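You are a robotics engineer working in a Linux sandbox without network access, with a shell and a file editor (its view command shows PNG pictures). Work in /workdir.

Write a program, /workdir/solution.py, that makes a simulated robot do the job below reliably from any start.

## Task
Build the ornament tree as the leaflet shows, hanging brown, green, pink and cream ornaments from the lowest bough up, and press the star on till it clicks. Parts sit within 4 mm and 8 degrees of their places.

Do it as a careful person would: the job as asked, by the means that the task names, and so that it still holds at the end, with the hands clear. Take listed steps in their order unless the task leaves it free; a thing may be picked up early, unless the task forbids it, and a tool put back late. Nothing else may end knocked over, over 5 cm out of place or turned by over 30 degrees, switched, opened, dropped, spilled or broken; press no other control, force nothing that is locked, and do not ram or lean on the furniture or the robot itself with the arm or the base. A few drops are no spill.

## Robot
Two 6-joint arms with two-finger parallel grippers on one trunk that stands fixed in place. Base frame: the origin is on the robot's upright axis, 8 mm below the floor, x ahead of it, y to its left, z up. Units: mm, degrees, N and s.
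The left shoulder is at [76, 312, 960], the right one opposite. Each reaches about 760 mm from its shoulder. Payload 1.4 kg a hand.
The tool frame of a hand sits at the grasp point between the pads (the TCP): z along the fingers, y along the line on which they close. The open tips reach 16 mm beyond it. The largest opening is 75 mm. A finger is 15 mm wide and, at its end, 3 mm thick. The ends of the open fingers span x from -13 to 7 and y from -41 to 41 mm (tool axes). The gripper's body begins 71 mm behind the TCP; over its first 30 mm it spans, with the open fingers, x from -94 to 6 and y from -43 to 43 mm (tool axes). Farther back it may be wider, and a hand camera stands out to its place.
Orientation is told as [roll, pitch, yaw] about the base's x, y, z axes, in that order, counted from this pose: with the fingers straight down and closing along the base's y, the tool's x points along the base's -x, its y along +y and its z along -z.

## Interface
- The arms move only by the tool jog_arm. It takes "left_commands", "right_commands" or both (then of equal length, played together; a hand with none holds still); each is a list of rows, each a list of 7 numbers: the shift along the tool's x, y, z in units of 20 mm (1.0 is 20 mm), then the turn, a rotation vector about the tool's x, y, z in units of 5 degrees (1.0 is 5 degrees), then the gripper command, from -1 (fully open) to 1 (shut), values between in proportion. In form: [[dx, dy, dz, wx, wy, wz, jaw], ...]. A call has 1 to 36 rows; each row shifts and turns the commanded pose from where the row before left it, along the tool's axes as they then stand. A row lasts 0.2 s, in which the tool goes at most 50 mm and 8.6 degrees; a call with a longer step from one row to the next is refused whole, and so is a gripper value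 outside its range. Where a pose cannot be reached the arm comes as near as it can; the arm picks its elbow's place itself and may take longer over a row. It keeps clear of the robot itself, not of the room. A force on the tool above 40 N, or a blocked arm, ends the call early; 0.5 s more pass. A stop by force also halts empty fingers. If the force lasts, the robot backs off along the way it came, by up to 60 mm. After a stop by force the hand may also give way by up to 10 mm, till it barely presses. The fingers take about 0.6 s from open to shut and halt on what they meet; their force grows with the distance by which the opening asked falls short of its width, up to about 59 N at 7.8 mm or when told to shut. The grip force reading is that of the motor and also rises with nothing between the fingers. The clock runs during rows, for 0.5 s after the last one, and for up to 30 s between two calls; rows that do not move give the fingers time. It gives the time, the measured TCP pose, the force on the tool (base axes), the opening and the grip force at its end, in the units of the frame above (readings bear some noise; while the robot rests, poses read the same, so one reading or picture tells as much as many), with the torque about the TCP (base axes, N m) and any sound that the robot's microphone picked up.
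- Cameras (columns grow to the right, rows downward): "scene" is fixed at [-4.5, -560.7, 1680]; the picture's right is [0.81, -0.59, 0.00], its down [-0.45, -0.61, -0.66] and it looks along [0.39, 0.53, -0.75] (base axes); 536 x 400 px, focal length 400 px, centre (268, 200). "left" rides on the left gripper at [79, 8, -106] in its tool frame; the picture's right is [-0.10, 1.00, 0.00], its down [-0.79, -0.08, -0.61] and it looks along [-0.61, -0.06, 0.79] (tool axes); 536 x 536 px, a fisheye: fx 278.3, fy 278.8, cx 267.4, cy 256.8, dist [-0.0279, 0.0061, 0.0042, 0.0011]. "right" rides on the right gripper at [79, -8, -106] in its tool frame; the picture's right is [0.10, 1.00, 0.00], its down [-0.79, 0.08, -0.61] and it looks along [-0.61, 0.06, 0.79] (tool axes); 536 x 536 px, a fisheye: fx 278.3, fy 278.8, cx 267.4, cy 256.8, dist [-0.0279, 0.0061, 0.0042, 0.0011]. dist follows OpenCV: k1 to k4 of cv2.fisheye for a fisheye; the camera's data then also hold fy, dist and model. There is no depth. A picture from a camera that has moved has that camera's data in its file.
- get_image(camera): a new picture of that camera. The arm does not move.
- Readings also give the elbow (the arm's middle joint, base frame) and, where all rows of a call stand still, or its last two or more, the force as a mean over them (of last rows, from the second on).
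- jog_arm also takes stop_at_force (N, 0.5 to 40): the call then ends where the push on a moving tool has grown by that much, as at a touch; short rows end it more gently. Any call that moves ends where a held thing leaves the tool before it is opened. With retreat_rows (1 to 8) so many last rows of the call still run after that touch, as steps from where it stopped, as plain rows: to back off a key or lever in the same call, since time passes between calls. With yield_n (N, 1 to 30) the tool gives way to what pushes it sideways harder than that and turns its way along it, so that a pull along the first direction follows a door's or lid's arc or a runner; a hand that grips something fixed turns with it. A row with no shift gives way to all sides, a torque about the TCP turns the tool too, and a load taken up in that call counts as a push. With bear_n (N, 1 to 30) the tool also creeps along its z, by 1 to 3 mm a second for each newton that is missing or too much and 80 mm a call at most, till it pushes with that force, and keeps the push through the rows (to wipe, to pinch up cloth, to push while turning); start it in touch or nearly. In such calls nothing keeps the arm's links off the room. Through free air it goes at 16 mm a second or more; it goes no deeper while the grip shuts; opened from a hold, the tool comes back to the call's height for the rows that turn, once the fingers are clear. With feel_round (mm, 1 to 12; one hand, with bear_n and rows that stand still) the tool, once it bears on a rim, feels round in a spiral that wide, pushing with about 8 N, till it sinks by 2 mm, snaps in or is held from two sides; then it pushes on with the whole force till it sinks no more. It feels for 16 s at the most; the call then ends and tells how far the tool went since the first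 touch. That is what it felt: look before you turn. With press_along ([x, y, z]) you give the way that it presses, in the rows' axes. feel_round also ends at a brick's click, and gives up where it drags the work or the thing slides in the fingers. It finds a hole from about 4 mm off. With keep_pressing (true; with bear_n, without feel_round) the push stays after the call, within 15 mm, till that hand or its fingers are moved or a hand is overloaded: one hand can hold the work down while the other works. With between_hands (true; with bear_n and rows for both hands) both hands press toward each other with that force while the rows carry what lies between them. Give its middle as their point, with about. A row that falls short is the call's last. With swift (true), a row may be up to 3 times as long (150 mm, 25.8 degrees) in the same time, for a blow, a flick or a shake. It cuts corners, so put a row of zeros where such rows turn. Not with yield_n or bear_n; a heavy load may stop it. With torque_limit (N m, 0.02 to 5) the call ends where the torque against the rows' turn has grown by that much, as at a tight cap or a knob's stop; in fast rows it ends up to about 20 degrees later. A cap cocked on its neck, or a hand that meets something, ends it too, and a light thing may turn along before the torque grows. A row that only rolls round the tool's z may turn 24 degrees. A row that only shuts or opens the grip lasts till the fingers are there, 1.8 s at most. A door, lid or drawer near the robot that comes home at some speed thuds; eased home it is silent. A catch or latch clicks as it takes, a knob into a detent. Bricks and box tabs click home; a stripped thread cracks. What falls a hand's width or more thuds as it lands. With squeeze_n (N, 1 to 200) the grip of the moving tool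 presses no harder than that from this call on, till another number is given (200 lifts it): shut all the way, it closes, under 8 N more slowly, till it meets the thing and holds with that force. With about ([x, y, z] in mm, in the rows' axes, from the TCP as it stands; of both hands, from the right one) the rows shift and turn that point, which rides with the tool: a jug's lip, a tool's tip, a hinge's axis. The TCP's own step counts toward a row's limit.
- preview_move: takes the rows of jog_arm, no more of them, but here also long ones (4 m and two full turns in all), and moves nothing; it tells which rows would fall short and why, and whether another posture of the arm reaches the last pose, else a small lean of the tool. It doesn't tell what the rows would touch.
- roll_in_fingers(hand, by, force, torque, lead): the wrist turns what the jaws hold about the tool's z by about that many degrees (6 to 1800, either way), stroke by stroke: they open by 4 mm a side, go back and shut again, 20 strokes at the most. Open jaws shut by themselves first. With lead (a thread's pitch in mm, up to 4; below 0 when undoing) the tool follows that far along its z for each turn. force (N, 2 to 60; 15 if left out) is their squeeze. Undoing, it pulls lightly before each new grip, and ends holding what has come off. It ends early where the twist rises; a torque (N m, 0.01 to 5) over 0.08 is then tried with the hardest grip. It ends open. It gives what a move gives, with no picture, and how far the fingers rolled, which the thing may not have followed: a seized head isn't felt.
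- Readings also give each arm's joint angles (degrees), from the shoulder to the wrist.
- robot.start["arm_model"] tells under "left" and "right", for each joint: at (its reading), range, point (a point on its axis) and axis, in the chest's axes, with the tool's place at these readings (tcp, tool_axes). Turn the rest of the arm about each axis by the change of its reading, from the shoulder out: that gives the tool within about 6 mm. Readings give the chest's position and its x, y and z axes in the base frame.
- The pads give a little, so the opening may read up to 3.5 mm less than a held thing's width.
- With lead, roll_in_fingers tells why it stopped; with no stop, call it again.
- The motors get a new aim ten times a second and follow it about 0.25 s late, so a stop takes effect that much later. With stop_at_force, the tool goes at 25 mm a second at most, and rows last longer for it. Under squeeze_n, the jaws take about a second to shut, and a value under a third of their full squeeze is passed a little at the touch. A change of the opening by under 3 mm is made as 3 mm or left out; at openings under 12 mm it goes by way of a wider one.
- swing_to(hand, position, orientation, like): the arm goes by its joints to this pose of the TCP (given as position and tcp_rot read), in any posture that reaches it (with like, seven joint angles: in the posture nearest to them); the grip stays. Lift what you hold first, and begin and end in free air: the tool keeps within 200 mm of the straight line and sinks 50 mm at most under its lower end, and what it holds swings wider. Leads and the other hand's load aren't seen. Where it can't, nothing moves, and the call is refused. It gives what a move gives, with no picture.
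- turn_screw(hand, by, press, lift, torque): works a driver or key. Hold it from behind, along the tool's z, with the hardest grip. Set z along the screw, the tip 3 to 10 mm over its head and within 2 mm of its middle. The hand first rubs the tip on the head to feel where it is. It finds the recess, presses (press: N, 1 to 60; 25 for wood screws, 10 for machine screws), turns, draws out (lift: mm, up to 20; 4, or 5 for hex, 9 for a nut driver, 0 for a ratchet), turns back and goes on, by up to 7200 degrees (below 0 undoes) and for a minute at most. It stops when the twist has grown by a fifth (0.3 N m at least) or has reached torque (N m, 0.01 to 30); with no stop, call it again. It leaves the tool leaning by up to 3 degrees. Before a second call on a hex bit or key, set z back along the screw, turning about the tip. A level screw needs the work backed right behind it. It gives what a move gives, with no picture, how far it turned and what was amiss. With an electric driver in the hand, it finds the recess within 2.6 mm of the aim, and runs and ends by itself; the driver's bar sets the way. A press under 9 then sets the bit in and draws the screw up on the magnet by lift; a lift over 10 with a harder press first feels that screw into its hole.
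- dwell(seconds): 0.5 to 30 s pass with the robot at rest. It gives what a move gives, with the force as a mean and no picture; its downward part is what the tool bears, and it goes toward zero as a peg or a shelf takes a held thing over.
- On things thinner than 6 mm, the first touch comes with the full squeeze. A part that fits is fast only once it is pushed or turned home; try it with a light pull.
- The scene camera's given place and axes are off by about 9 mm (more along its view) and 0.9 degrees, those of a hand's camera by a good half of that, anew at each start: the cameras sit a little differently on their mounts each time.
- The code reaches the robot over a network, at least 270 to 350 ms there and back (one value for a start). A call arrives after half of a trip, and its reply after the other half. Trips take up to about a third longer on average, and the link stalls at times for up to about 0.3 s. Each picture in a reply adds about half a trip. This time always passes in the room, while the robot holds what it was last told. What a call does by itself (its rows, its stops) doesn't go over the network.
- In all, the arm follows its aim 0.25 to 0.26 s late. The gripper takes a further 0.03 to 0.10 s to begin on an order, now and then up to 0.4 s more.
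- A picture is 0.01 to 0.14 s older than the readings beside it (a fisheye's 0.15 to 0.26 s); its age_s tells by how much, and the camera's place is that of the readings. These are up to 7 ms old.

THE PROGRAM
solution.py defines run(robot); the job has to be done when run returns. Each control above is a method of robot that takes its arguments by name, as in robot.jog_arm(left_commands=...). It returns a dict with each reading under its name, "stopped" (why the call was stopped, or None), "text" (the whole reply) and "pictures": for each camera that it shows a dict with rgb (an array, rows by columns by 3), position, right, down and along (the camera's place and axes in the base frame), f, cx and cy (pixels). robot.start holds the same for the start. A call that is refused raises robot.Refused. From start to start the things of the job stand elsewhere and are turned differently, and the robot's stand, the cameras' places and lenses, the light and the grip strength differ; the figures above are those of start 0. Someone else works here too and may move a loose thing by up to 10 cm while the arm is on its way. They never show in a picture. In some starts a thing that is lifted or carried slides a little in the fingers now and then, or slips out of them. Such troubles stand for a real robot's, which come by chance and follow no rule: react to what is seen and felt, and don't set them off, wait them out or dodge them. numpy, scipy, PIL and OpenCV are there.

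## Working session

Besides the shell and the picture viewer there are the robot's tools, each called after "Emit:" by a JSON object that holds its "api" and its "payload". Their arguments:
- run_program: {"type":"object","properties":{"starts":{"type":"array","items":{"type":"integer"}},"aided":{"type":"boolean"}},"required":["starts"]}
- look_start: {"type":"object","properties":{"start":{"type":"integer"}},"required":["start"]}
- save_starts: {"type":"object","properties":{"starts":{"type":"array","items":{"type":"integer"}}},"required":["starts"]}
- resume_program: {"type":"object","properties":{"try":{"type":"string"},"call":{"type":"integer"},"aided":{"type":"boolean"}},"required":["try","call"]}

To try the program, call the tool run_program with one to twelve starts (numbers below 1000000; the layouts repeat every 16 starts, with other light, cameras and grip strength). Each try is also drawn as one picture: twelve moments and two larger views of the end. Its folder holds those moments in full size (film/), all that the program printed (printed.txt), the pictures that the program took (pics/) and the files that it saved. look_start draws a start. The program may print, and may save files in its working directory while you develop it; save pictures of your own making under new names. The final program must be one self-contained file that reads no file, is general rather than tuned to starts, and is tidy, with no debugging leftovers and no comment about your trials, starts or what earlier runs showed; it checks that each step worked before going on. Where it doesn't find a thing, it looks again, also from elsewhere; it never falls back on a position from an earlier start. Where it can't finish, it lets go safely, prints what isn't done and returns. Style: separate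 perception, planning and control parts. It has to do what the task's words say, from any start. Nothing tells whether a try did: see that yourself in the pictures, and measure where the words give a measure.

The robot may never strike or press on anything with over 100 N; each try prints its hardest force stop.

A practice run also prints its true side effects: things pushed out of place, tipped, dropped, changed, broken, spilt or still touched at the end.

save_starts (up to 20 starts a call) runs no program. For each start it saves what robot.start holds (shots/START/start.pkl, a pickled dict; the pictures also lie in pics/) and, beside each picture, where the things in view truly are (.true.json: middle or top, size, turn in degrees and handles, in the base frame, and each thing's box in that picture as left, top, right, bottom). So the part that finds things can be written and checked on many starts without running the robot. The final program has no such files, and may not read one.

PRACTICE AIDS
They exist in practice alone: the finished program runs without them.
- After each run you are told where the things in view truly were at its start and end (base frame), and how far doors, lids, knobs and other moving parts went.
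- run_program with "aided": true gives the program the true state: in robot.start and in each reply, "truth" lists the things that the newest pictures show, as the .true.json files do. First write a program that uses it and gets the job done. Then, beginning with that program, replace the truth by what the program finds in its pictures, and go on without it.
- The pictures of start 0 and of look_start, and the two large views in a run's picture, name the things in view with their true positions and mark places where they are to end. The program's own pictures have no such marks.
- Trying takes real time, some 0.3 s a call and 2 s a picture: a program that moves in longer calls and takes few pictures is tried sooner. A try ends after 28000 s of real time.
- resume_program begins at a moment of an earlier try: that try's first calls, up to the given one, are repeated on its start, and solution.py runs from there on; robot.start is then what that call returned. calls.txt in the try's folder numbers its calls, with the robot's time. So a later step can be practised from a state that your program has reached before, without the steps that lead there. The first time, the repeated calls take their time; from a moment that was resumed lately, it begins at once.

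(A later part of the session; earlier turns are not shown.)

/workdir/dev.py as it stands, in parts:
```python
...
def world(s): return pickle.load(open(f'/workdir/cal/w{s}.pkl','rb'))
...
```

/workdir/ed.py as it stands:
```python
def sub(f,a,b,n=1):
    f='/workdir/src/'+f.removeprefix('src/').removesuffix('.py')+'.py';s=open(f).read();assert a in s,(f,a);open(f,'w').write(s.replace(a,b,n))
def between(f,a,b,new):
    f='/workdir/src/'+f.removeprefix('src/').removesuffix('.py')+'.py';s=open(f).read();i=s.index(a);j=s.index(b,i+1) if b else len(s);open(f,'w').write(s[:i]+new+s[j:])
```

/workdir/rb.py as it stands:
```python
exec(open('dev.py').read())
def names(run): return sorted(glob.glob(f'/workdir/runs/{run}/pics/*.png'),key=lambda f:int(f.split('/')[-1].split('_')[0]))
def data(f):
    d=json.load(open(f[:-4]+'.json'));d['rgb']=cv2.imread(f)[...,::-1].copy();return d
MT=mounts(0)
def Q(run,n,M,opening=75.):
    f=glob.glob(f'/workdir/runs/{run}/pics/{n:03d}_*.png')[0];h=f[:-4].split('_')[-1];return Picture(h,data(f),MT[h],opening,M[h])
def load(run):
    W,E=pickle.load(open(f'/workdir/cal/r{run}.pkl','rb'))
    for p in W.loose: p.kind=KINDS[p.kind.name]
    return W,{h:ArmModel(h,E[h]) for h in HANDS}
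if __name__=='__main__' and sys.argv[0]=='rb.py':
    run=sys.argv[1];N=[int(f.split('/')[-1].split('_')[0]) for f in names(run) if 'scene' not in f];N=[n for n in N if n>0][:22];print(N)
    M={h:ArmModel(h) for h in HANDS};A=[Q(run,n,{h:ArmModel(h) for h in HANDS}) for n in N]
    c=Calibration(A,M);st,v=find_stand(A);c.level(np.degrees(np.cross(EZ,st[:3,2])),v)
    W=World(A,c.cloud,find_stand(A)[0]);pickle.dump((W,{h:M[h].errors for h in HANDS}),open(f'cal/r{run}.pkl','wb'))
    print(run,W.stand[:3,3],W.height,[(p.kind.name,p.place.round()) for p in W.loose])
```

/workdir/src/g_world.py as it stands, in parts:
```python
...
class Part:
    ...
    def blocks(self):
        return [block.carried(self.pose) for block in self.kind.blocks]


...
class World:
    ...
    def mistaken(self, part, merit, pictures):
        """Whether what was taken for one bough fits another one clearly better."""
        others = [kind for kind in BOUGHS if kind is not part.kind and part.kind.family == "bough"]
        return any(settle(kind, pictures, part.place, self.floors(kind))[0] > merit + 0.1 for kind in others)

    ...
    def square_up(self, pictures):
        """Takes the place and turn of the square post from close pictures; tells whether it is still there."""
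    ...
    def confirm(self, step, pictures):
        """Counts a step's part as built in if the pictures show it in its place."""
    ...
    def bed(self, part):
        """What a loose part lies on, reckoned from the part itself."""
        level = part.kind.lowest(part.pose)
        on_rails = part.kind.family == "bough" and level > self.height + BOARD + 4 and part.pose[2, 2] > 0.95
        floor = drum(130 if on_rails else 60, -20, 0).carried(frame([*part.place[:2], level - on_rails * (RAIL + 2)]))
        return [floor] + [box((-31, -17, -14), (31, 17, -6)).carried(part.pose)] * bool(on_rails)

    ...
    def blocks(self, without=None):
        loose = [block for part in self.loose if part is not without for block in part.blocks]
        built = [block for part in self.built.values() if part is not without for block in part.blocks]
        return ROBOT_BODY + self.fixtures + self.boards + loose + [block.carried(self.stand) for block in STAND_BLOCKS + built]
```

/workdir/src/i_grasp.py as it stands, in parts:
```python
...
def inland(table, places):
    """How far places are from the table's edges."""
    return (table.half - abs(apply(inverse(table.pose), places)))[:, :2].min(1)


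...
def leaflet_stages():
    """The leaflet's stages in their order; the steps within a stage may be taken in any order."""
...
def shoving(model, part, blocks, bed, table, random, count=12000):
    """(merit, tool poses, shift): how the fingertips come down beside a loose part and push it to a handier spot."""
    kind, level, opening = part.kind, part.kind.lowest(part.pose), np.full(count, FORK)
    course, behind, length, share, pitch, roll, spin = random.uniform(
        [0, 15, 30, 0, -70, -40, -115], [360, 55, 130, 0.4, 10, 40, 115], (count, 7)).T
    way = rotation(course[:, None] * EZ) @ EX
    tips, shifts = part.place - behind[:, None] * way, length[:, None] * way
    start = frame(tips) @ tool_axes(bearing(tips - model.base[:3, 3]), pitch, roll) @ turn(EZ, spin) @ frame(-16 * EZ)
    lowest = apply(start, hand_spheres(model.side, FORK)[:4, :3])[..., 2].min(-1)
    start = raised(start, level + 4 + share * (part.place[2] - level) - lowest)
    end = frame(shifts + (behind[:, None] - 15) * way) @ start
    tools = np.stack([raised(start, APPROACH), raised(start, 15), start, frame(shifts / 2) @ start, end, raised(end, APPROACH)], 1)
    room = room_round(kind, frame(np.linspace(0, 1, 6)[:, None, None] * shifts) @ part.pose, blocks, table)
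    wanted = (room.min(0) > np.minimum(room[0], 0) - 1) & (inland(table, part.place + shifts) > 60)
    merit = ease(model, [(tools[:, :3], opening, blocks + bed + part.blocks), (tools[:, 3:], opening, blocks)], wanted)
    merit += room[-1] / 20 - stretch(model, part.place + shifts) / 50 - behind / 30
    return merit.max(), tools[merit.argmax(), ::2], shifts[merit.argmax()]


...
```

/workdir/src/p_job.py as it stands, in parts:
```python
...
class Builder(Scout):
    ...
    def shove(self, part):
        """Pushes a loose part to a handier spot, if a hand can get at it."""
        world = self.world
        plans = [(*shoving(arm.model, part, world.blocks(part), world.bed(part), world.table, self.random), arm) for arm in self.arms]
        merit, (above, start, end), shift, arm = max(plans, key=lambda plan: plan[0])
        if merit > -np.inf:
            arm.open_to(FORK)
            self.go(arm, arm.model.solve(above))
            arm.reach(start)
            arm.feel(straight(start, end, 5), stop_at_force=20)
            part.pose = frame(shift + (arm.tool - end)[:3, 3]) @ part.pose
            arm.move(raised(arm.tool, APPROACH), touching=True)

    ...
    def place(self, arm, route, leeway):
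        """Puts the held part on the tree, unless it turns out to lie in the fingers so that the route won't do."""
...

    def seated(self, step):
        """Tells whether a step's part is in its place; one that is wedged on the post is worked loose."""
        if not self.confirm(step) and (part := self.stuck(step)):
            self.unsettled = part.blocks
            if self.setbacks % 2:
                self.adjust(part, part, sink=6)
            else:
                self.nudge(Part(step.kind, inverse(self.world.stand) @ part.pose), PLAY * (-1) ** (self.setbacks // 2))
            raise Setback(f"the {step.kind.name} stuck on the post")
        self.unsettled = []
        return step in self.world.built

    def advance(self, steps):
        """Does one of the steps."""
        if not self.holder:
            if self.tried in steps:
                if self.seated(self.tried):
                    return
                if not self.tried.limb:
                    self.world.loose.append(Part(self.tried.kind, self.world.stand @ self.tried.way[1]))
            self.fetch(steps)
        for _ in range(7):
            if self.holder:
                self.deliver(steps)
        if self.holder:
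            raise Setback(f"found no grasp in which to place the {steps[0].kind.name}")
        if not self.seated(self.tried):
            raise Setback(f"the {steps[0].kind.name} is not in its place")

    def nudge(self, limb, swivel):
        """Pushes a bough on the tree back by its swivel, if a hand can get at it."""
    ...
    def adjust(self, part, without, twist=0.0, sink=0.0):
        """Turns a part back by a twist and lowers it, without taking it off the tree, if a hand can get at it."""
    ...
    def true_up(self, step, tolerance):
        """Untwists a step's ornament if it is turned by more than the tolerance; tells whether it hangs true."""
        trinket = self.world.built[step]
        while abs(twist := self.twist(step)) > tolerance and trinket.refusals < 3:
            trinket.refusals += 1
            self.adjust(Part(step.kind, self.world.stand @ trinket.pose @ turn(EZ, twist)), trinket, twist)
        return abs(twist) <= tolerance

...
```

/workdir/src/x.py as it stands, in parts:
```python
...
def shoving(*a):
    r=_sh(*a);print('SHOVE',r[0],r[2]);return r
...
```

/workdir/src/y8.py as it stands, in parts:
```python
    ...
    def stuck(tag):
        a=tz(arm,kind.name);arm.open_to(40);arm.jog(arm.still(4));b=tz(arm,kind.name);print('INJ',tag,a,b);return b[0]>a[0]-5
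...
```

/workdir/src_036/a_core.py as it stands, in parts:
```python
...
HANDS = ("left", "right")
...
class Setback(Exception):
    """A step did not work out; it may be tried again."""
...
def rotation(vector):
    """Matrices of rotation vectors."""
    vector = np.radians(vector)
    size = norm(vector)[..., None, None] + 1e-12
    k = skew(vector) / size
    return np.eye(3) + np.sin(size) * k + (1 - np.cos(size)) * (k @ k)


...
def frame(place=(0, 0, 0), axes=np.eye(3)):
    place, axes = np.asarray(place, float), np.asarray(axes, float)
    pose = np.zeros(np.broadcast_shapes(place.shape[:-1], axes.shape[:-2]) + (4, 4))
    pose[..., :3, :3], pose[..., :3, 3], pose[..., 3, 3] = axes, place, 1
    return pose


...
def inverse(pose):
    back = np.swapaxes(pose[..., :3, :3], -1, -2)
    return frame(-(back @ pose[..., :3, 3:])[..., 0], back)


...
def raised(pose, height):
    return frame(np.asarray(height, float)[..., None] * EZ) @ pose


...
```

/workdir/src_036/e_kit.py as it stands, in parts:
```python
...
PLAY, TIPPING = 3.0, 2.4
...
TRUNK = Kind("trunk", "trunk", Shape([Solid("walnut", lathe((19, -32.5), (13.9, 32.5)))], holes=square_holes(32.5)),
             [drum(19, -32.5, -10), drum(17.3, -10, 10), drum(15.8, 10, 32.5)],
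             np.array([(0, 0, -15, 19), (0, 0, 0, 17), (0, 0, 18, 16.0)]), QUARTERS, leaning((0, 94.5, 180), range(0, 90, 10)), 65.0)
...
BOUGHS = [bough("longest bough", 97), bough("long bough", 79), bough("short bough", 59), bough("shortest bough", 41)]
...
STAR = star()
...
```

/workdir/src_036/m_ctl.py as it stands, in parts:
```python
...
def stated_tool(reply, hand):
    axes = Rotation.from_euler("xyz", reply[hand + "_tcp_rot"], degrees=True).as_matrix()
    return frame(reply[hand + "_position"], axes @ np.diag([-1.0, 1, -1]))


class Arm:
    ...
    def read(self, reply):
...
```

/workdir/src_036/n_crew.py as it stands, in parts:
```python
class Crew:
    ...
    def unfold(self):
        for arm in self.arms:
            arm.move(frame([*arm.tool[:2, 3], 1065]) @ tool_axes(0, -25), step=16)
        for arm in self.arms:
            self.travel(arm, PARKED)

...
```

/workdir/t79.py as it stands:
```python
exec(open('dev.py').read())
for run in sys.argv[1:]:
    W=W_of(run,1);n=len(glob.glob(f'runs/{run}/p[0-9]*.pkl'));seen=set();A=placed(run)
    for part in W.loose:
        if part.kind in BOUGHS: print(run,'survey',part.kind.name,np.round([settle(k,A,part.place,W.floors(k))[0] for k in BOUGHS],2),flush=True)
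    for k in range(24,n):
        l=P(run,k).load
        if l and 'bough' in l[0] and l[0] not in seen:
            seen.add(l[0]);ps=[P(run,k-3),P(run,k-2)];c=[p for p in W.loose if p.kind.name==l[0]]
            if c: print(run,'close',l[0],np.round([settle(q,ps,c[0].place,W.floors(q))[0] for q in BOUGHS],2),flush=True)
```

```bash
cd /workdir && cat runs/037_start79/watchdog.txt | head -8; grep -n "INJ \[-5" -B5 -A62 runs/037_start79/log.txt | cut -d- -f2- | cut -c1-250
```

```text
Timeout (0:15:00)!
Thread 0x00007f1335116780 (most recent call first):
  File "solution.py", line 2173 in jog
  File "solution.py", line 2923 in _j
  File "solution.py", line 2204 in <genexpr>
  495 r n2  [458.9 148.6 936.9] lead [ 2.  -0.4  9.9  2.2 -1.1 -0.5] F [ 0.  2. -4.] w 40.2 g 0.0 0.7 
  497 r n1 {'squeeze_n': 200.0} [457.8 149.1 925.1] lead [ 3.1 -0.9 21.7  4.1 -2.8 -0.6] F [1. 2. 1.] w 11.1 g 0.2 60.1 
  499 r n10  [467.3 148.7 926.8] lead [ 1.6  0.  21.7  1.6 -4.5  0. ] F [ 2.  4. -7.] w 11.1 g 0.2 59.8 
  501 r n1  [468.6 148.  934.2] lead [ 0.3  0.8 14.3  2.1 -1.9  0.3] F [ 0.  1. -3.] w 40.2 g 0.0 0.3 
  503 r n4  [468.6 148.  934.2] lead [ 0.3  0.8 14.3  2.1 -1.9  0.3] F [-0.  1. -2.] w 40.2 g 0.1 0.8 
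5.  4. 17.] (925.0, 105.0, 4, -165.0) (921.0, 104.0, 3, -166.0)
  505 r n5  [460.8 146.4 935.4] lead [ 0.1  1.8 11.4  2.6 -1.4  0.1] F [ 3.  1. -4.] w 40.2 g 0.1 0.5 
  506 r n1 {'squeeze_n': 200.0} [459.7 147.  923.8] lead [ 1.3  1.2 23.   4.5 -2.7 -0. ] F [ 1.  1. -1.] w 11.1 g 0.0 59.6 
  508 r n5  [459.  146.2 927.9] lead [ 1.3  1.5 19.   4.5 -2.  -0.5] F [  2.   3. -10.] w 11.1 g 0.1 60.5 
  510 r n4  [461.1 146.1 946.3] lead [-0.8  1.8 -8.4 -0.4  0.7  0.8] F [-3. -3. -4.] w 11.1 g 0.1 60.2 
  512 r n1  [461.5 145.6 959.6] lead [ -1.2   2.3 -21.7  -3.8   2.6   0.8] F [-2. -3. -3.] w 40.2 g 0.0 1.7 
  513 r n4  [461.5 145.6 959.8] lead [ -1.2   2.3 -21.9  -3.9   2.6   0.8] F [-1. -3. -3.] w 40.2 g 0.1 2.2 
INJ after adjust (945.0, 103.0, 1, -167.0) (946.0, 103.0, 3, -167.0)
  515 r n3  [461.3 146.  960.9] lead [ -1.    1.8 -17.   -3.2   1.9   0.7] F [ 1.  1. -6.] w 40.5 g 0.1 2.6 
  517 r n1 {'squeeze_n': 200.0} [461.3 145.4 958.4] lead [ -1.    2.4 -14.5  -2.8   1.4   0.6] F [-0. -1. -6.] w 11.1 g 0.0 59.6 
  519 r n6  [458.7 146.6 964.7] lead [  0.9   1.5 -16.9  -5.5   1.3  -0.2] F [ 3.  6. -8.] w 11.1 g 0.1 59.8 
  520 r n1  [459.1 145.2 974.3] lead [  0.5   3.  -26.5  -5.8   2.7   0.4] F [-0.  1. -5.] w 40.2 g 0.1 1.0 
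  522 r n4  [459.2 145.2 974.3] lead [  0.4   3.  -26.5  -5.8   2.8   0.4] F [ 2.  1. -3.] w 40.2 g 0.1 1.0 
INJ [-1.  9. -1.] (963.0, 101.0, 5, -169.0) (960.0, 101.0, 3, -169.0)
  524 r n1  [459.2 145.2 974.3] lead [  0.4   3.  -26.5  -5.8   2.8   0.4] F [-0.  0. -4.] w 40.2 g 0.0 0.9 
!!527 r n14  [389.1 127.1 979.6] lead [0. 0. 0. 0. 0. 0.] F [ 1. -0. -6.] w 40.5 g 0.0 2.5 right hand out of reach, approached as far as the arm can: row 11 (row 11: joint 4 at its end (1 is at the shoulder); short by 8.0 mm and 1.0 degrees)
  528 r n1  [389.1 127.1 979.6] lead [0. 0. 0. 0. 0. 0.] F [ 2. -1. -7.] w 40.5 g 0.0 2.4 
!!529 r n6  [375.5 126.2 978.7] lead [0. 0. 0. 0. 0. 0.] F [ 1.  0. -6.] w 40.5 g 0.0 2.9 right hand out of reach, approached as far as the arm can: row 3 (row 3: joint 4 at its end (1 is at the shoulder); short by 9.0 mm and 1.0 degrees)
Trying again: the right arm was held up on its way.
  535 r n26  [ 232.5 -441.7 1064.2] lead [-13.3  11.4  38.6  -5.8   2.2  -2.1] F [-0.  0. -1.] w 40.2 g 0.1 0.1 
  538 l n11  [ 404.4  259.8 1038.6] lead [-1.3  2.5 -2.1  0.1  0.2  0.2] F [ 2. -1.  1.] w 35.4 g 0.0 0.1 
  541 r n5  [ 218.3 -431.5 1101.7] lead [ 0.7  1.   1.1 -0.2  0.  -0.3] F [-1. -1. -1.] w 40.2 g 0.2 0.0 
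  543 l n7  [ 340.3  216.2 1032.7] lead [-0.5  1.5 -0.5 -0.1  0.  -0.1] F [ 0.  1. -0.] w 35.4 g 0.1 0.1 
  546 l n9  [ 331.3  202.1 1060. ] lead [ 0.1  1.5 -0.5 -0.3 -0.1  0.4] F [ 2.  0. -0.] w 35.4 g 0.1 0.0 
  552 l n23  [342.3 110.3 984.4] lead [ 0.1  0.2  0.2  0.4 -0.2  0.1] F [ 0.  3. -1.] w 35.4 g 0.1 0.0 
shot 18 square_up 0.02 wood0.01 walnut0.02
   rivals [0.02 0.02 0.02 0.02] [ 0.2 -4.9  1.  -0.3 -0.  10.5]
  559 l n19  [ 221.   431.7 1104.3] lead [-2.6 -0.8 -2.  -0.2  0.1  0. ] F [ 1. -0. -1.] w 35.4 g 0.0 0.0 
  560 r n2  [ 219.9 -430.5 1102.8] lead [-0.   1.1  1.2  0.  -0.1 -0.3] F [-1. -0. -2.] w 40.2 g 0.0 0.0 
  561 l n1  [ 220.7  431.1 1104.7] lead [-2.3 -0.2 -2.4 -0.3  0.1  0.1] F [-0. -0.  2.] w 74.5 g 0.2 0.0 
  564 l n7  [ 292.   401.2 1064.4] lead [-1.4  0.3 -0.7 -0.  -0.1  0.4] F [-2. -1. -2.] w 74.5 g 0.1 0.1 
  567 l n12  [ 429.   377.2 1079.5] lead [-0.5  1.7 -0.7 -0.  -0.1  0.5] F [-2.  0. -2.] w 74.5 g 0.2 0.0 
  570 l n6  [ 450.2  290.8 1090.5] lead [-1.2  1.8 -1.5  0.1 -0.1  0.3] F [-3.  0. -2.] w 74.5 g 0.1 0.1 
  574 l n13  [ 395.1  314.3 1065.8] lead [-1.   1.7 -0.6 -0.2 -0.1  0.2] F [-0.  1. -0.] w 74.5 g 0.0 0.0 
  577 l n9  [ 365.9  379.5 1100. ] lead [-1.5  1.4 -0.7 -0.  -0.1  0. ] F [-1. -1. -1.] w 74.5 g 0.1 0.1 
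  580 l n11  [ 421.9  400.3 1083.9] lead [-0.9  1.4 -2.2  0.   0.2  0.1] F [-2. -0. -1.] w 74.5 g 0.0 0.1 
  584 l n11  [ 332.4  150.2 1059. ] lead [-2.6  1.5 -1.6  0.1  0.1  0.3] F [ 1. -0.  1.] w 74.5 g 0.0 0.0 
  588 l n12  [ 357.1  -65.  1082. ] lead [-1.3  0.3 -0.4  0.1 -0.1  0. ] F [ 0. -2.  2.] w 74.5 g 0.1 0.1 
  593 l n20  [ 406.5  129.6 1071.8] lead [-1.9  2.  -1.  -0.1  0.2  0.2] F [ 1. -0.  2.] w 74.5 g 0.1 0.1 
  598 l n19  [ 435.7   47.9 1088.8] lead [-0.4  1.5 -2.6 -0.1  0.4  0.3] F [-3.  0. -2.] w 74.5 g 0.1 0.1 
  602 l n11  [ 424.5  -17.1 1087.8] lead [-0.4  0.7 -0.8  0.  -0.4 -0.3] F [ 2. -1.  1.] w 74.5 g 0.0 0.0 
  606 l n17  [ 221.2  429.9 1103.5] lead [-3.2  1.5 -2.2  0.1 -0.   0.1] F [ 2. -1.  2.] w 74.5 g 0.1 0.0 
  608 r n1  [ 219.7 -430.1 1102.9] lead [ 0.2  0.7  1.1  0.  -0.1 -0. ] F [-0. -0.  1.] w 75.1 g 0.0 0.0 
  610 r n7  [ 307.4 -369.5 1060.9] lead [ 0.7  0.7  1.2  0.3 -0.  -0.2] F [-1.  0. -1.] w 75.1 g 0.1 0.1 
  614 r n11  [ 412.5 -418.  1063.4] lead [-1.4 -0.6  0.8 -0.2  0.1 -0.5] F [-2.  2. -1.] w 75.1 g 0.2 0.1 
  616 r n8  [ 442.2 -255.4 1090.9] lead [ 0.4  0.1  1.6 -0.  -0.1 -0.3] F [ 2. -0. -0.] w 75.1 g 0.1 0.1 
  620 r n12  [ 402.1 -291.1 1068.9] lead [ 0.8 -0.3  1.8  0.1  0.2  0.2] F [3. 0. 1.] w 75.1 g 0.1 0.1 
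  623 r n8  [ 365.9 -393.7 1097.1] lead [ 0.2  0.9  1.1  0.4 -0.   0. ] F [ 1. -0.  1.] w 75.1 g 0.1 0.1 
  627 r n11  [ 420.5 -369.1 1078.1] lead [ 0.2 -0.3  1.4 -0.1 -0.1  0.2] F [-3.  1. -2.] w 75.1 g 0.1 0.0 
  630 r n10  [ 344.7 -168.  1064.9] lead [ 1.8 -0.5  2.1  0.1 -0.  -0. ] F [-1. -1. -1.] w 75.1 g 0.1 0.1 
  634 r n11  [ 384.8   32.6 1101.5] lead [ 1.6  1.   2.9  0.  -0.   0. ] F [-1. -3. -2.] w 75.1 g 0.0 0.0 
  638 r n18  [ 413.2 -125.5 1069.9] lead [ 0.3 -0.4  1.6  0.2  0.3 -0.4] F [ 1.  2. -0.] w 75.1 g 0.0 0.1 
  644 r n19  [ 431.7  -43.8 1079.4] lead [ 1.6  0.3  1.2  0.3  0.1 -0.2] F [-2. -1. -2.] w 75.1 g 0.1 0.0 
  647 r n9  [ 447.4   -9.7 1093.3] lead [ 1.7 -0.7  0.4 -0.1 -0.  -0. ] F [1. 1. 0.] w 75.1 g 0.1 0.0 
  651 r n16  [ 219.3 -431.  1102.8] lead [ 1.5 -0.1  0.5  0.2 -0.  -0.2] F [-1. -1.  2.] w 75.1 g 0.0 0.1 
   rivals [0.75 0.76 0.76] [ 0.5 -0.7  5.2  0.   0.1 40.7]
  662 l n23  [ 359.4  131.  1032.6] lead [-1.1  0.7  0.3 -0.4 -0.1 -0.2] F [-2.  0. -1.] w 74.5 g 0.0 0.1 
  664 l n8  [ 537.6  158.6 1042.7] lead [-3.   1.9 -1.3 -0.3 -0.2  0.1] F [-4. -0. -2.] w 74.5 g 0.1 0.0 
  669 l n18  [ 423.   168.3 1044.3] lead [-0.9  1.7 -0.6 -0.1 -0.2  0.1] F [ 2. -0. -1.] w 74.5 g 0.0 0.1 
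  672 l n8  [ 371.9   29.5 1078.3] lead [-1.1  1.3  0.7 -0.2 -0.3  0.2] F [ 0.  1. -0.] w 74.5 g 0.1 0.1 
shot 19 square_up 0.71 wood0.79 walnut0.56
   rivals [0.69 0.69 0.51 0.69] [-0.9  0.1  0.6 -0.3  0.1 -0.1]
===== longest bough 672.4 165 09:06:17
```

```bash
cd /workdir && pkill -f t79.py; cat > /tmp/e.py <<'EOF'
from ed import *
between('p_job','    def seated(self, step):','    def advance(self, steps):','''    def loosen(self, part):
        """Works a part loose that is wedged on the post: by turns with a push from either side, and by taking hold of it."""
        if part.kind.family == "bough" and self.setbacks % 3 < 2:
            self.nudge(Part(part.kind, inverse(self.world.stand) @ part.pose), -PLAY if self.setbacks % 3 else PLAY)
        else:
            self.adjust(part, part, sink=6)

    def seated(self, step):
        """Tells whether a step's part is in its place."""
        if not self.confirm(step) and (part := self.stuck(step)):
            self.unsettled = part.blocks
            self.loosen(part)
            raise Setback(f"the {step.kind.name} stuck on the post")
        self.unsettled = []
        return step in self.world.built

''')
sub('g_world','> merit + 0.1 for','> merit + 0.03 for')
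sub('g_world','fits another one clearly better','fits another one better')
sub('i_grasp','''    wanted = (room.min(0) > np.minimum(room[0], 0) - 1) & (inland(table, part.place + shifts) > 60)
''','''    wanted = room.min(0) > np.minimum(room[0], 0) - 1
    wanted &= inland(table, part.place + shifts) > np.minimum(inland(table, part.place[None]), 60)
''')
sub('p_job','''        plans = [(*shoving(arm.model, part, world.blocks(part), world.bed(part), world.table, self.random), arm) for arm in self.arms]
''','''        plans = ((*shoving(arm.model, part, world.blocks(part), world.bed(part), world.table, self.random), arm)
                 for arm in self.arms * 6)
''')
EOF
PYTHONPATH=. python3 /tmp/e.py; cat > t81.py <<'EOF'
exec(open('rb.py').read())
class Fake:
    Refused=KeyError
    def __init__(s): s.start=pickle.load(open('shots/0/start.pkl','rb'));s.r=dict(s.start,stopped=None,text='');s.least=11
    def jog_arm(s,**k):
        for h in HANDS:
            for row in np.array(k.get(h+'_commands',[])):
                T=stated_tool(s.r,h)@frame(20*row[:3],rotation(5*row[3:6]));s.r[h+'_position']=T[:3,3];s.r[h+'_tcp_rot']=Rotation.from_matrix(T[:3,:3]@np.diag([-1.,1,-1])).as_euler('xyz',degrees=True);s.r[h+'_grip_width']=max((1-row[6])*37.5,s.least)
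            if h+'_commands' in k: s.n=getattr(s,'n',0)+1;s.last=h,s.r[h+'_position']
        return dict(s.r)
    def get_image(s,camera): return s.start
run='036_start86';W,M=load(run);S=leaflet_stages();W.built={S[0][0]:Part(TRUNK,S[0][0].way[-1])};W.loose=[p for p in W.loose if p.kind is not TRUNK]
ps=[Q(run,n,M,36) for n in (187,189,191,193)];W.square_up(ps)
F=Fake();B=Builder(F);B.unfold();B.world=W
B.two_views=lambda *a:[Q(run,n,M,36) for n in (182,184)];_cp=B.circle_post;B.circle_post=lambda d:(_cp(d),ps)[1];B.sight=lambda a,p:p.pose
for a in B.arms: a.picture=lambda:ps[1]
B.unsettled=Part(BOUGHS[0],raised(W.stand@S[1][0].way[-1],70)).blocks
for k in range(3):
    B.setbacks=k;n=F.n
    try: print(B.seated(S[1][0]))
    except Setback as e: print(k,e,F.n-n,F.last,flush=True)
star=[p for p in W.loose if p.kind is STAR][0];print(star.place);B.shove(star);print(star.place)
B.unsettled=[];W.built.update({s:Part(s.kind,s.way[-1]) for st in S[1:3] for s in st});tw=iter([10,0]);B.twist=lambda s:next(tw);F.least=40;n=F.n
print(B.true_up(max(S[2],key=lambda s:(W.stand@s.way[-1])[0,3]),5),F.n-n)
EOF
timeout 200 python3 t81.py
```

```text
0 the longest bough stuck on the post 10 ('right', array([273.4 , 106.57, 893.29]))
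1 the longest bough stuck on the post 11 ('right', array([441.85, 167.77, 892.5 ]))
2 the longest bough stuck on the post 14 ('right', array([390.31, 108.09, 888.97]))
[163.7  519.3  767.65]
[150.92 630.44 767.65]
True 8
```

```bash
cd /workdir && pkill -f 't[0-9]*\.py'; rm -rf src_038 && cp -r src src_038 && cat src/[a-z]_*.py > solution.py && python3 -m py_compile solution.py && grep -n "untwist\b\|untwisting\|pickle\|imwrite" solution.py; wc -l solution.py; free -m | head -2
```

```text
2920 solution.py
               total        used        free      shared  buff/cache   available
Mem:            3983         431        3397          13         435        3552
```

Emit:
{"api": "run_program", "payload": {"starts": [95,96,97,98,99,100,101,102,103]}}

```text
start 95: the program ran to its end; ended at 2442 s after 818 calls; force stops 0; side effects: none; picture: runs/038_start95/film.png
truly, at the start (base frame, mm): ornament tree stand middle [469.0, 167.0, 865.0], turned -170.0 degrees; turned trunk middle [221.0, -338.0, 753.0], turned -32.0 degrees; longest fir bough middle [509.0, 432.0, 769.0], turned -102.0 degrees; little brown paper ball middle [255.0, -230.0, 793.0], turned 64.0 degrees; little brown paper ball middle [256.0, -141.0, 793.0], turned -100.0 degrees; trunk bead middle [315.0, -247.0, 772.0], turned -100.0 degrees; long fir bough middle [448.0, 445.0, 769.0], turned -102.0 degrees; little green paper ball middle [365.0, 26.0, 754.0], turned 165.0 degrees; little green paper ball middle [329.0, -153.0, 793.0], turned -100.0 degrees; trunk bead middle [380.0, -258.0, 772.0], turned -100.0 degrees; short fir bough middle [386.0, 458.0, 769.0], turned -102.0 degrees; little pink paper drop middle [415.0, -86.0, 793.0], turned -100.0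 degrees; little pink paper drop middle [402.0, -165.0, 793.0], turned -100.0 degrees; trunk bead middle [444.0, -269.0, 772.0], turned -100.0 degrees; shortest fir bough middle [336.0, 525.0, 769.0], turned -102.0 degrees; little cream paper drop middle [488.0, -99.0, 793.0], turned -100.0 degrees
truly, at the end (base frame, mm): ornament tree stand middle [472.0, 166.0, 865.0], turned -169.0 degrees; turned trunk middle [472.0, 166.0, 791.0], turned -79.0 degrees; longest fir bough middle [472.0, 166.0, 830.0], turned 102.0 degrees; little brown paper ball middle [495.0, 58.0, 793.0], turned 102.0 degrees; little brown paper ball middle [451.0, 274.0, 793.0], turned -79.0 degrees; long fir bough middle [472.0, 166.0, 877.0], turned -169.0 degrees; little green paper ball middle [382.0, 150.0, 840.0], turned 10.0 degrees; little green paper ball middle [562.0, 184.0, 840.0], turned 12.0 degrees; short fir bough middle [472.0, 166.0, 924.0], turned -79.0 degrees; little pink paper drop middle [458.0, 236.0, 887.0], turned -78.0 degrees; little pink paper drop middle [485.0, 95.0, 887.0], turned -80.0 degrees; shortest fir bough middle [472.0, 166.0, 971.0], turned -169.0 degrees; little cream paper drop middle [419.0, 155.0, 934.0], turned 11.0 degrees; little cream paper drop middle [525.0, 176.0, 934.0], turned 13.0 degrees; gold star middle [472.0, 166.0, 1014.0], turned -82.0 degrees; paper drop box middle [241.0, -631.0, 756.0], turned -97.0 degrees
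The tree is complete.

start 96: the program ran to its end; ended at 2670 s after 909 calls; force stops 0; side effects: none; picture: runs/038_start96/film.png
truly, at the start (base frame, mm): ornament tree stand middle [405.0, 221.0, 859.0], turned -66.0 degrees; turned trunk middle [399.0, -121.0, 781.0], turned 27.0 degrees; longest fir bough middle [478.0, 545.0, 764.0], turned -82.0 degrees; little brown paper ball middle [272.0, 59.0, 748.0], turned 88.0 degrees; little brown paper ball middle [353.0, -33.0, 787.0], turned 11.0 degrees; trunk bead middle [485.0, -151.0, 766.0], turned -78.0 degrees; long fir bough middle [416.0, 535.0, 764.0], turned -82.0 degrees; little green paper ball middle [647.0, -240.0, 748.0], turned -161.0 degrees; little green paper ball middle [323.0, -208.0, 743.0], turned 110.0 degrees; trunk bead middle [548.0, -137.0, 766.0], turned -78.0 degrees; short fir bough middle [354.0, 526.0, 764.0], turned -82.0 degrees; little pink paper drop middle [519.0, 35.0, 787.0], turned -78.0 degrees; little pink paper drop middle [535.0, -43.0, 787.0], turned -78.0 degrees; trunk bead middle [612.0, -124.0, 766.0], turned -78.0 degrees; shortest fir bough middle [283.0, 571.0, 764.0], turned -82.0 degrees; little cream paper drop middle [591.0, 51.0, 787.0], turned -78.0 degrees
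truly, at the end (base frame, mm): ornament tree stand middle [408.0, 218.0, 859.0], turned -65.0 degrees; turned trunk middle [408.0, 219.0, 785.0], turned 26.0 degrees; longest fir bough middle [408.0, 218.0, 825.0], turned 26.0 degrees; little brown paper ball middle [309.0, 172.0, 788.0], turned -155.0 degrees; little brown paper ball middle [507.0, 267.0, 788.0], turned 26.0 degrees; trunk bead middle [408.0, 218.0, 847.0], turned -62.0 degrees; long fir bough middle [408.0, 218.0, 872.0], turned -65.0 degrees; little green paper ball middle [447.0, 135.0, 835.0], turned -65.0 degrees; little green paper ball middle [368.0, 301.0, 835.0], turned 116.0 degrees; short fir bough middle [408.0, 218.0, 919.0], turned -155.0 degrees; little pink paper drop middle [343.0, 187.0, 882.0], turned 26.0 degrees; little pink paper drop middle [473.0, 249.0, 882.0], turned -156.0 degrees; trunk bead middle [408.0, 218.0, 941.0], turned -65.0 degrees; shortest fir bough middle [408.0, 218.0, 966.0], turned 115.0 degrees; little cream paper drop middle [386.0, 267.0, 929.0], turned -64.0 degrees; little cream paper drop middle [432.0, 170.0, 929.0], turned -63.0 degrees
Trying again: the place of the longest bough is not to be seen.
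The tree is complete.

start 97: the program ran to its end; ended at 2469 s after 856 calls; force stops 0; side effects: none; picture: runs/038_start97/film.png
truly, at the start (base frame, mm): ornament tree stand middle [566.0, -35.0, 877.0], turned 162.0 degrees; turned trunk middle [492.0, -495.0, 765.0], turned 160.0 degrees; longest fir bough middle [658.0, 286.0, 782.0], turned -106.0 degrees; little brown paper ball middle [389.0, -462.0, 766.0], turned 173.0 degrees; little brown paper ball middle [370.0, -263.0, 805.0], turned 91.0 degrees; trunk bead middle [394.0, -341.0, 784.0], turned -108.0 degrees; long fir bough middle [597.0, 304.0, 782.0], turned -106.0 degrees; little green paper ball middle [446.0, -174.0, 805.0], turned -108.0 degrees; little green paper ball middle [319.0, -438.0, 767.0], turned 17.0 degrees; trunk bead middle [455.0, -361.0, 784.0], turned -108.0 degrees; short fir bough middle [537.0, 321.0, 782.0], turned -106.0 degrees; little pink paper drop middle [517.0, -197.0, 805.0], turned -108.0 degrees; little pink paper drop middle [492.0, -273.0, 805.0], turned -108.0 degrees; trunk bead middle [517.0, -381.0, 784.0], turned -108.0 degrees; shortest fir bough middle [492.0, 392.0, 782.0], turned -106.0 degrees; little cream paper drop middle [587.0, -220.0, 805.0], turned -108.0 degrees
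truly, at the end (base frame, mm): ornament tree stand middle [562.0, -29.0, 877.0], turned 161.0 degrees; turned trunk middle [562.0, -29.0, 803.0], turned -107.0 degrees; longest fir bough middle [562.0, -29.0, 843.0], turned -19.0 degrees; little brown paper ball middle [666.0, -64.0, 806.0], turned -19.0 degrees; little brown paper ball middle [458.0, 8.0, 806.0], turned 160.0 degrees; trunk bead middle [562.0, -29.0, 912.0], turned -19.0 degrees; long fir bough middle [562.0, -29.0, 890.0], turned -109.0 degrees; little green paper ball middle [533.0, -116.0, 853.0], turned -108.0 degrees; little green paper ball middle [593.0, 58.0, 853.0], turned -110.0 degrees; trunk bead middle [562.0, -29.0, 865.0], turned -109.0 degrees; short fir bough middle [562.0, -29.0, 937.0], turned -19.0 degrees; little pink paper drop middle [494.0, -6.0, 900.0], turned 161.0 degrees; little pink paper drop middle [630.0, -53.0, 900.0], turned -20.0 degrees; trunk bead middle [562.0, -29.0, 959.0], turned -109.0 degrees; shortest fir bough middle [562.0, -29.0, 984.0], turned 70.0 degrees; little cream paper drop middle [544.0, -80.0, 947.0], turned -113.0 degrees
Trying again: the star did not go onto the post.
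The tree is complete.

start 98: the program ran to its end; ended at 1494 s after 588 calls; force stops 0; side effects: fir trunk on the floor; picture: runs/038_start98/film.png
truly, at the start (base frame, mm): ornament tree stand middle [466.0, 286.0, 871.0], turned 3.0 degrees; turned trunk middle [317.0, -88.0, 793.0], turned -60.0 degrees; longest fir bough middle [475.0, 590.0, 776.0], turned -86.0 degrees; little brown paper ball middle [321.0, 57.0, 799.0], turned -84.0 degrees; little brown paper ball middle [329.0, -22.0, 799.0], turned -84.0 degrees; trunk bead middle [414.0, -109.0, 778.0], turned -84.0 degrees; long fir bough middle [412.0, 586.0, 776.0], turned -86.0 degrees; little green paper ball middle [368.0, -231.0, 761.0], turned -135.0 degrees; little green paper ball middle [399.0, -58.0, 799.0], turned -168.0 degrees; trunk bead middle [479.0, -103.0, 778.0], turned -84.0 degrees; short fir bough middle [349.0, 581.0, 776.0], turned -86.0 degrees; little pink paper drop middle [468.0, 72.0, 799.0], turned -84.0 degrees; little pink paper drop middle [476.0, -7.0, 799.0], turned -84.0 degrees; trunk bead middle [544.0, -96.0, 778.0], turned -84.0 degrees; shortest fir bough middle [282.0, 632.0, 776.0], turned -86.0 degrees; little cream paper drop middle [542.0, 80.0, 799.0], turned -84.0 degrees
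truly, at the end (base frame, mm): ornament tree stand middle [466.0, 286.0, 871.0], turned 3.0 degrees; turned trunk middle [220.0, -434.0, 19.0], turned 3.0 degrees; longest fir bough middle [475.0, 590.0, 776.0], turned -86.0 degrees; little brown paper ball middle [321.0, 57.0, 799.0], turned -84.0 degrees; little brown paper ball middle [329.0, -22.0, 799.0], turned -84.0 degrees; trunk bead middle [414.0, -109.0, 778.0], turned -84.0 degrees; long fir bough middle [412.0, 586.0, 776.0], turned -86.0 degrees; little green paper ball middle [368.0, -231.0, 761.0], turned -135.0 degrees; little green paper ball middle [399.0, -58.0, 799.0], turned -168.0 degrees; trunk bead middle [479.0, -103.0, 778.0], turned -84.0 degrees; short fir bough middle [349.0, 581.0, 776.0], turned -86.0 degrees; little pink paper drop middle [468.0, 72.0, 799.0], turned -84.0 degrees; little pink paper drop middle [476.0, -7.0, 799.0], turned -84.0 degrees; trunk bead middle [544.0, -96.0, 778.0], turned -84.0 degrees; shortest fir bough middle [282.0, 632.0, 776.0], turned -86.0 degrees; little cream paper drop middle [542.0, 80.0, 799.0], turned -84.0 degrees
Trying again: the trunk slipped out of the left hand.
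Trying again: found no trunk.
Trying again: found no trunk.
Giving up: found no trunk. Not done: trunk, longest bough, brown ball, brown ball, bead, long bough, green ball, green ball, bead, short bough, pink drop, pink drop, bead, shortest bough, cream drop, cream drop, star.

start 99: the program ran to its end; ended at 2339 s after 814 calls; force stops 0; side effects: none; picture: runs/038_start99/film.png
truly, at the start (base frame, mm): ornament tree stand middle [447.0, 13.0, 877.0], turned -107.0 degrees; turned trunk middle [231.0, -440.0, 765.0], turned 158.0 degrees; longest fir bough middle [643.0, 262.0, 782.0], turned -99.0 degrees; little brown paper ball middle [321.0, -139.0, 805.0], turned -83.0 degrees; little brown paper ball middle [300.0, -256.0, 805.0], turned -110.0 degrees; trunk bead middle [340.0, -371.0, 784.0], turned -110.0 degrees; long fir bough middle [581.0, 272.0, 782.0], turned -99.0 degrees; little green paper ball middle [396.0, -205.0, 805.0], turned -110.0 degrees; little green paper ball middle [370.0, -281.0, 805.0], turned -110.0 degrees; trunk bead middle [401.0, -393.0, 784.0], turned -110.0 degrees; short fir bough middle [519.0, 282.0, 782.0], turned -99.0 degrees; little pink paper drop middle [466.0, -230.0, 805.0], turned -110.0 degrees; little pink paper drop middle [439.0, -305.0, 805.0], turned -110.0 degrees; trunk bead middle [462.0, -414.0, 784.0], turned -110.0 degrees; shortest fir bough middle [465.0, 347.0, 782.0], turned -99.0 degrees; little cream paper drop middle [536.0, -255.0, 805.0], turned -110.0 degrees
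truly, at the end (base frame, mm): ornament tree stand middle [447.0, 15.0, 877.0], turned -105.0 degrees; turned trunk middle [447.0, 15.0, 803.0], turned 75.0 degrees; longest fir bough middle [447.0, 15.0, 843.0], turned -15.0 degrees; little brown paper ball middle [341.0, 45.0, 806.0], turned -16.0 degrees; little brown paper ball middle [553.0, -13.0, 806.0], turned 165.0 degrees; trunk bead middle [447.0, 15.0, 865.0], turned -106.0 degrees; long fir bough middle [447.0, 14.0, 890.0], turned 75.0 degrees; little green paper ball middle [424.0, -74.0, 853.0], turned -105.0 degrees; little green paper ball middle [471.0, 103.0, 853.0], turned -104.0 degrees; trunk bead middle [447.0, 14.0, 912.0], turned -105.0 degrees; short fir bough middle [447.0, 14.0, 937.0], turned 165.0 degrees; little pink paper drop middle [378.0, 34.0, 900.0], turned 164.0 degrees; little pink paper drop middle [517.0, -4.0, 900.0], turned 165.0 degrees; trunk bead middle [447.0, 15.0, 959.0], turned -105.0 degrees; shortest fir bough middle [447.0, 15.0, 984.0], turned -105.0 degrees; little cream paper drop middle [434.0, -38.0, 947.0], turned -105.0 degrees
The tree is complete.

start 100: the program ran to its end; ended at 2365 s after 808 calls; force stops 0; side effects: none; picture: runs/038_start100/film.png
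truly, at the start (base frame, mm): ornament tree stand middle [373.0, 350.0, 878.0], turned 177.0 degrees; turned trunk middle [348.0, -126.0, 800.0], turned -90.0 degrees; longest fir bough middle [395.0, 662.0, 783.0], turned -73.0 degrees; little brown paper ball middle [356.0, 152.0, 768.0], turned 37.0 degrees; little brown paper ball middle [351.0, -69.0, 806.0], turned 90.0 degrees; trunk bead middle [413.0, -126.0, 785.0], turned -90.0 degrees; long fir bough middle [335.0, 643.0, 783.0], turned -73.0 degrees; little green paper ball middle [357.0, -247.0, 768.0], turned -8.0 degrees; little green paper ball middle [410.0, -31.0, 806.0], turned -90.0 degrees; trunk bead middle [478.0, -126.0, 785.0], turned -90.0 degrees; short fir bough middle [275.0, 625.0, 783.0], turned -73.0 degrees; little pink paper drop middle [484.0, 49.0, 806.0], turned -90.0 degrees; little pink paper drop middle [484.0, -31.0, 806.0], turned -90.0 degrees; trunk bead middle [543.0, -126.0, 785.0], turned -90.0 degrees; shortest fir bough middle [198.0, 658.0, 783.0], turned -73.0 degrees; little cream paper drop middle [558.0, 49.0, 806.0], turned -90.0 degrees
truly, at the end (base frame, mm): ornament tree stand middle [376.0, 352.0, 878.0], turned 179.0 degrees; turned trunk middle [376.0, 352.0, 804.0], turned -2.0 degrees; longest fir bough middle [376.0, 352.0, 844.0], turned 89.0 degrees; little brown paper ball middle [378.0, 462.0, 807.0], turned -93.0 degrees; trunk bead middle [376.0, 352.0, 866.0], turned -91.0 degrees; long fir bough middle [376.0, 352.0, 890.0], turned 179.0 degrees; little green paper ball middle [284.0, 356.0, 853.0], turned -2.0 degrees; little green paper ball middle [468.0, 349.0, 853.0], turned -2.0 degrees; short fir bough middle [376.0, 352.0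, 937.0], turned -91.0 degrees; little pink paper drop middle [379.0, 424.0, 900.0], turned -92.0 degrees; little pink paper drop middle [373.0, 280.0, 900.0], turned 88.0 degrees; trunk bead middle [376.0, 352.0, 960.0], turned -5.0 degrees; shortest fir bough middle [376.0, 352.0, 984.0], turned 179.0 degrees; little cream paper drop middle [322.0, 353.0, 947.0], turned -3.0 degrees; little cream paper drop middle [430.0, 350.0, 947.0], turned 179.0 degrees; gold star middle [376.0, 352.0, 1027.0], turned -93.0 degrees
Trying again: the left hand missed the green ball.
The tree is complete.

start 101: the program ran to its end; ended at 2357 s after 831 calls; force stops 0; side effects: fir paper31 broken; picture: runs/038_start101/film.png
truly, at the start (base frame, mm): ornament tree stand middle [397.0, 195.0, 874.0], turned -174.0 degrees; turned trunk middle [209.0, -298.0, 762.0], turned 168.0 degrees; longest fir bough middle [522.0, 454.0, 778.0], turned -98.0 degrees; little brown paper ball middle [293.0, 8.0, 802.0], turned 116.0 degrees; little brown paper ball middle [258.0, -174.0, 802.0], turned -167.0 degrees; trunk bead middle [317.0, -217.0, 781.0], turned -101.0 degrees; long fir bough middle [460.0, 463.0, 778.0], turned -98.0 degrees; little green paper ball middle [349.0, -45.0, 802.0], turned -101.0 degrees; little green paper ball middle [334.0, -123.0, 802.0], turned -101.0 degrees; trunk bead middle [381.0, -229.0, 781.0], turned -101.0 degrees; short fir bough middle [398.0, 472.0, 778.0], turned -98.0 degrees; little pink paper drop middle [422.0, -59.0, 802.0], turned -101.0 degrees; little pink paper drop middle [406.0, -137.0, 802.0], turned -101.0 degrees; trunk bead middle [445.0, -242.0, 781.0], turned -101.0 degrees; shortest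 fir bough middle [344.0, 536.0, 778.0], turned -98.0 degrees; little cream paper drop middle [495.0, -73.0, 802.0], turned -101.0 degrees
truly, at the end (base frame, mm): ornament tree stand middle [400.0, 193.0, 874.0], turned -176.0 degrees; turned trunk middle [399.0, 193.0, 800.0], turned 94.0 degrees; longest fir bough middle [399.0, 193.0, 839.0], turned 94.0 degrees; little brown paper ball middle [391.0, 302.0, 802.0], turned -85.0 degrees; little brown paper ball middle [408.0, 83.0, 802.0], turned 95.0 degrees; long fir bough middle [399.0, 193.0, 886.0], turned 4.0 degrees; little green paper ball middle [491.0, 200.0, 849.0], turned 5.0 degrees; trunk bead middle [400.0, 193.0, 909.0], turned -86.0 degrees; short fir bough middle [400.0, 193.0, 933.0], turned -86.0 degrees; little pink paper drop middle [396.0, 264.0, 896.0], turned -87.0 degrees; little pink paper drop middle [406.0, 121.0, 896.0], turned -86.0 degrees; trunk bead middle [400.0, 193.0, 956.0], turned -86.0 degrees; shortest fir bough middle [400.0, 193.0, 980.0], turned -176.0 degrees; little cream paper drop middle [346.0, 188.0, 943.0], turned 5.0 degrees; little cream paper drop middle [454.0, 196.0, 943.0], turned 4.0 degrees; gold star middle [400.0, 193.0, 1023.0], turned -86.0 degrees
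The tree is complete.

start 102: the program ran to its end; ended at 2529 s after 878 calls; force stops 0; side effects: none; picture: runs/038_start102/film.png
truly, at the start (base frame, mm): ornament tree stand middle [327.0, 204.0, 872.0], turned 113.0 degrees; turned trunk middle [331.0, -173.0, 794.0], turned -92.0 degrees; longest fir bough middle [399.0, 476.0, 777.0], turned -93.0 degrees; little brown paper ball middle [252.0, 49.0, 761.0], turned 19.0 degrees; little brown paper ball middle [257.0, -230.0, 800.0], turned -36.0 degrees; trunk bead middle [338.0, -225.0, 779.0], turned -77.0 degrees; long fir bough middle [336.0, 479.0, 777.0], turned -93.0 degrees; little green paper ball middle [298.0, -55.0, 800.0], turned -77.0 degrees; little green paper ball middle [481.0, -311.0, 762.0], turned -140.0 degrees; trunk bead middle [401.0, -211.0, 779.0], turned -77.0 degrees; short fir bough middle [273.0, 483.0, 777.0], turned -93.0 degrees; little pink paper drop middle [370.0, -39.0, 800.0], turned -77.0 degrees; little pink paper drop middle [387.0, -117.0, 800.0], turned -77.0 degrees; trunk bead middle [465.0, -197.0, 779.0], turned -77.0 degrees; shortest fir bough middle [214.0, 542.0, 777.0], turned -93.0 degrees; little cream paper drop middle [442.0, -22.0, 800.0], turned -77.0 degrees
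truly, at the end (base frame, mm): ornament tree stand middle [328.0, 197.0, 872.0], turned 109.0 degrees; turned trunk middle [328.0, 197.0, 798.0], turned -71.0 degrees; longest fir bough middle [328.0, 197.0, 838.0], turned 109.0 degrees; little brown paper ball middle [364.0, 93.0, 801.0], turned 108.0 degrees; little brown paper ball middle [291.0, 301.0, 801.0], turned -70.0 degrees; trunk bead middle [328.0, 198.0, 954.0], turned -71.0 degrees; long fir bough middle [328.0, 197.0, 884.0], turned -161.0 degrees; little green paper ball middle [242.0, 166.0, 847.0], turned 20.0 degrees; little green paper ball middle [415.0, 229.0, 847.0], turned 20.0 degrees; trunk bead middle [328.0, 198.0, 860.0], turned -71.0 degrees; short fir bough middle [328.0, 197.0, 931.0], turned -71.0 degrees; little pink paper drop middle [305.0, 266.0, 894.0], turned -71.0 degrees; little pink paper drop middle [353.0, 130.0, 894.0], turned -70.0 degrees; trunk bead middle [328.0, 198.0, 907.0], turned -71.0 degrees; shortest fir bough middle [328.0, 198.0, 978.0], turned -161.0 degrees; little cream paper drop middle [278.0, 180.0, 941.0], turned 20.0 degrees
The tree is complete.

start 103: the program ran to its end; ended at 2578 s after 882 calls; force stops 0; side effects: none; picture: runs/038_start103/film.png
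truly, at the start (base frame, mm): ornament tree stand middle [522.0, 140.0, 871.0], turned 168.0 degrees; turned trunk middle [335.0, -225.0, 793.0], turned 108.0 degrees; longest fir bough middle [551.0, 508.0, 776.0], turned -85.0 degrees; little brown paper ball middle [352.0, 76.0, 760.0], turned -3.0 degrees; little brown paper ball middle [340.0, -161.0, 799.0], turned 99.0 degrees; trunk bead middle [431.0, -215.0, 778.0], turned -94.0 degrees; long fir bough middle [488.0, 503.0, 776.0], turned -85.0 degrees; little green paper ball middle [441.0, -41.0, 799.0], turned -94.0 degrees; little green paper ball middle [436.0, -120.0, 799.0], turned -94.0 degrees; trunk bead middle [496.0, -220.0, 778.0], turned -94.0 degrees; short fir bough middle [426.0, 497.0, 776.0], turned -85.0 degrees; little pink paper drop middle [515.0, -46.0, 799.0], turned -94.0 degrees; little pink paper drop middle [509.0, -126.0, 799.0], turned -94.0 degrees; trunk bead middle [560.0, -225.0, 778.0], turned -94.0 degrees; shortest fir bough middle [358.0, 547.0, 776.0], turned -85.0 degrees; little cream paper drop middle [589.0, -51.0, 799.0], turned -94.0 degrees
truly, at the end (base frame, mm): ornament tree stand middle [523.0, 140.0, 871.0], turned 167.0 degrees; turned trunk middle [523.0, 140.0, 797.0], turned 77.0 degrees; longest fir bough middle [523.0, 140.0, 837.0], turned 75.0 degrees; little brown paper ball middle [553.0, 246.0, 800.0], turned 74.0 degrees; little brown paper ball middle [494.0, 34.0, 800.0], turned 74.0 degrees; trunk bead middle [523.0, 140.0, 953.0], turned -104.0 degrees; long fir bough middle [523.0, 140.0, 884.0], turned -13.0 degrees; little green paper ball middle [434.0, 161.0, 847.0], turned -14.0 degrees; little green paper ball middle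 [613.0, 120.0, 847.0], turned 168.0 degrees; trunk bead middle [523.0, 140.0, 859.0], turned -104.0 degrees; short fir bough middle [523.0, 140.0, 931.0], turned 75.0 degrees; little pink paper drop middle [504.0, 71.0, 894.0], turned -106.0 degrees; little pink paper drop middle [543.0, 209.0, 894.0], turned -105.0 degrees; trunk bead middle [523.0, 140.0, 906.0], turned -103.0 degrees; shortest fir bough middle [523.0, 140.0, 978.0], turned 167.0 degrees; little cream paper drop middle [471.0, 151.0, 941.0], turned -13.0 degrees
The tree is complete.
```

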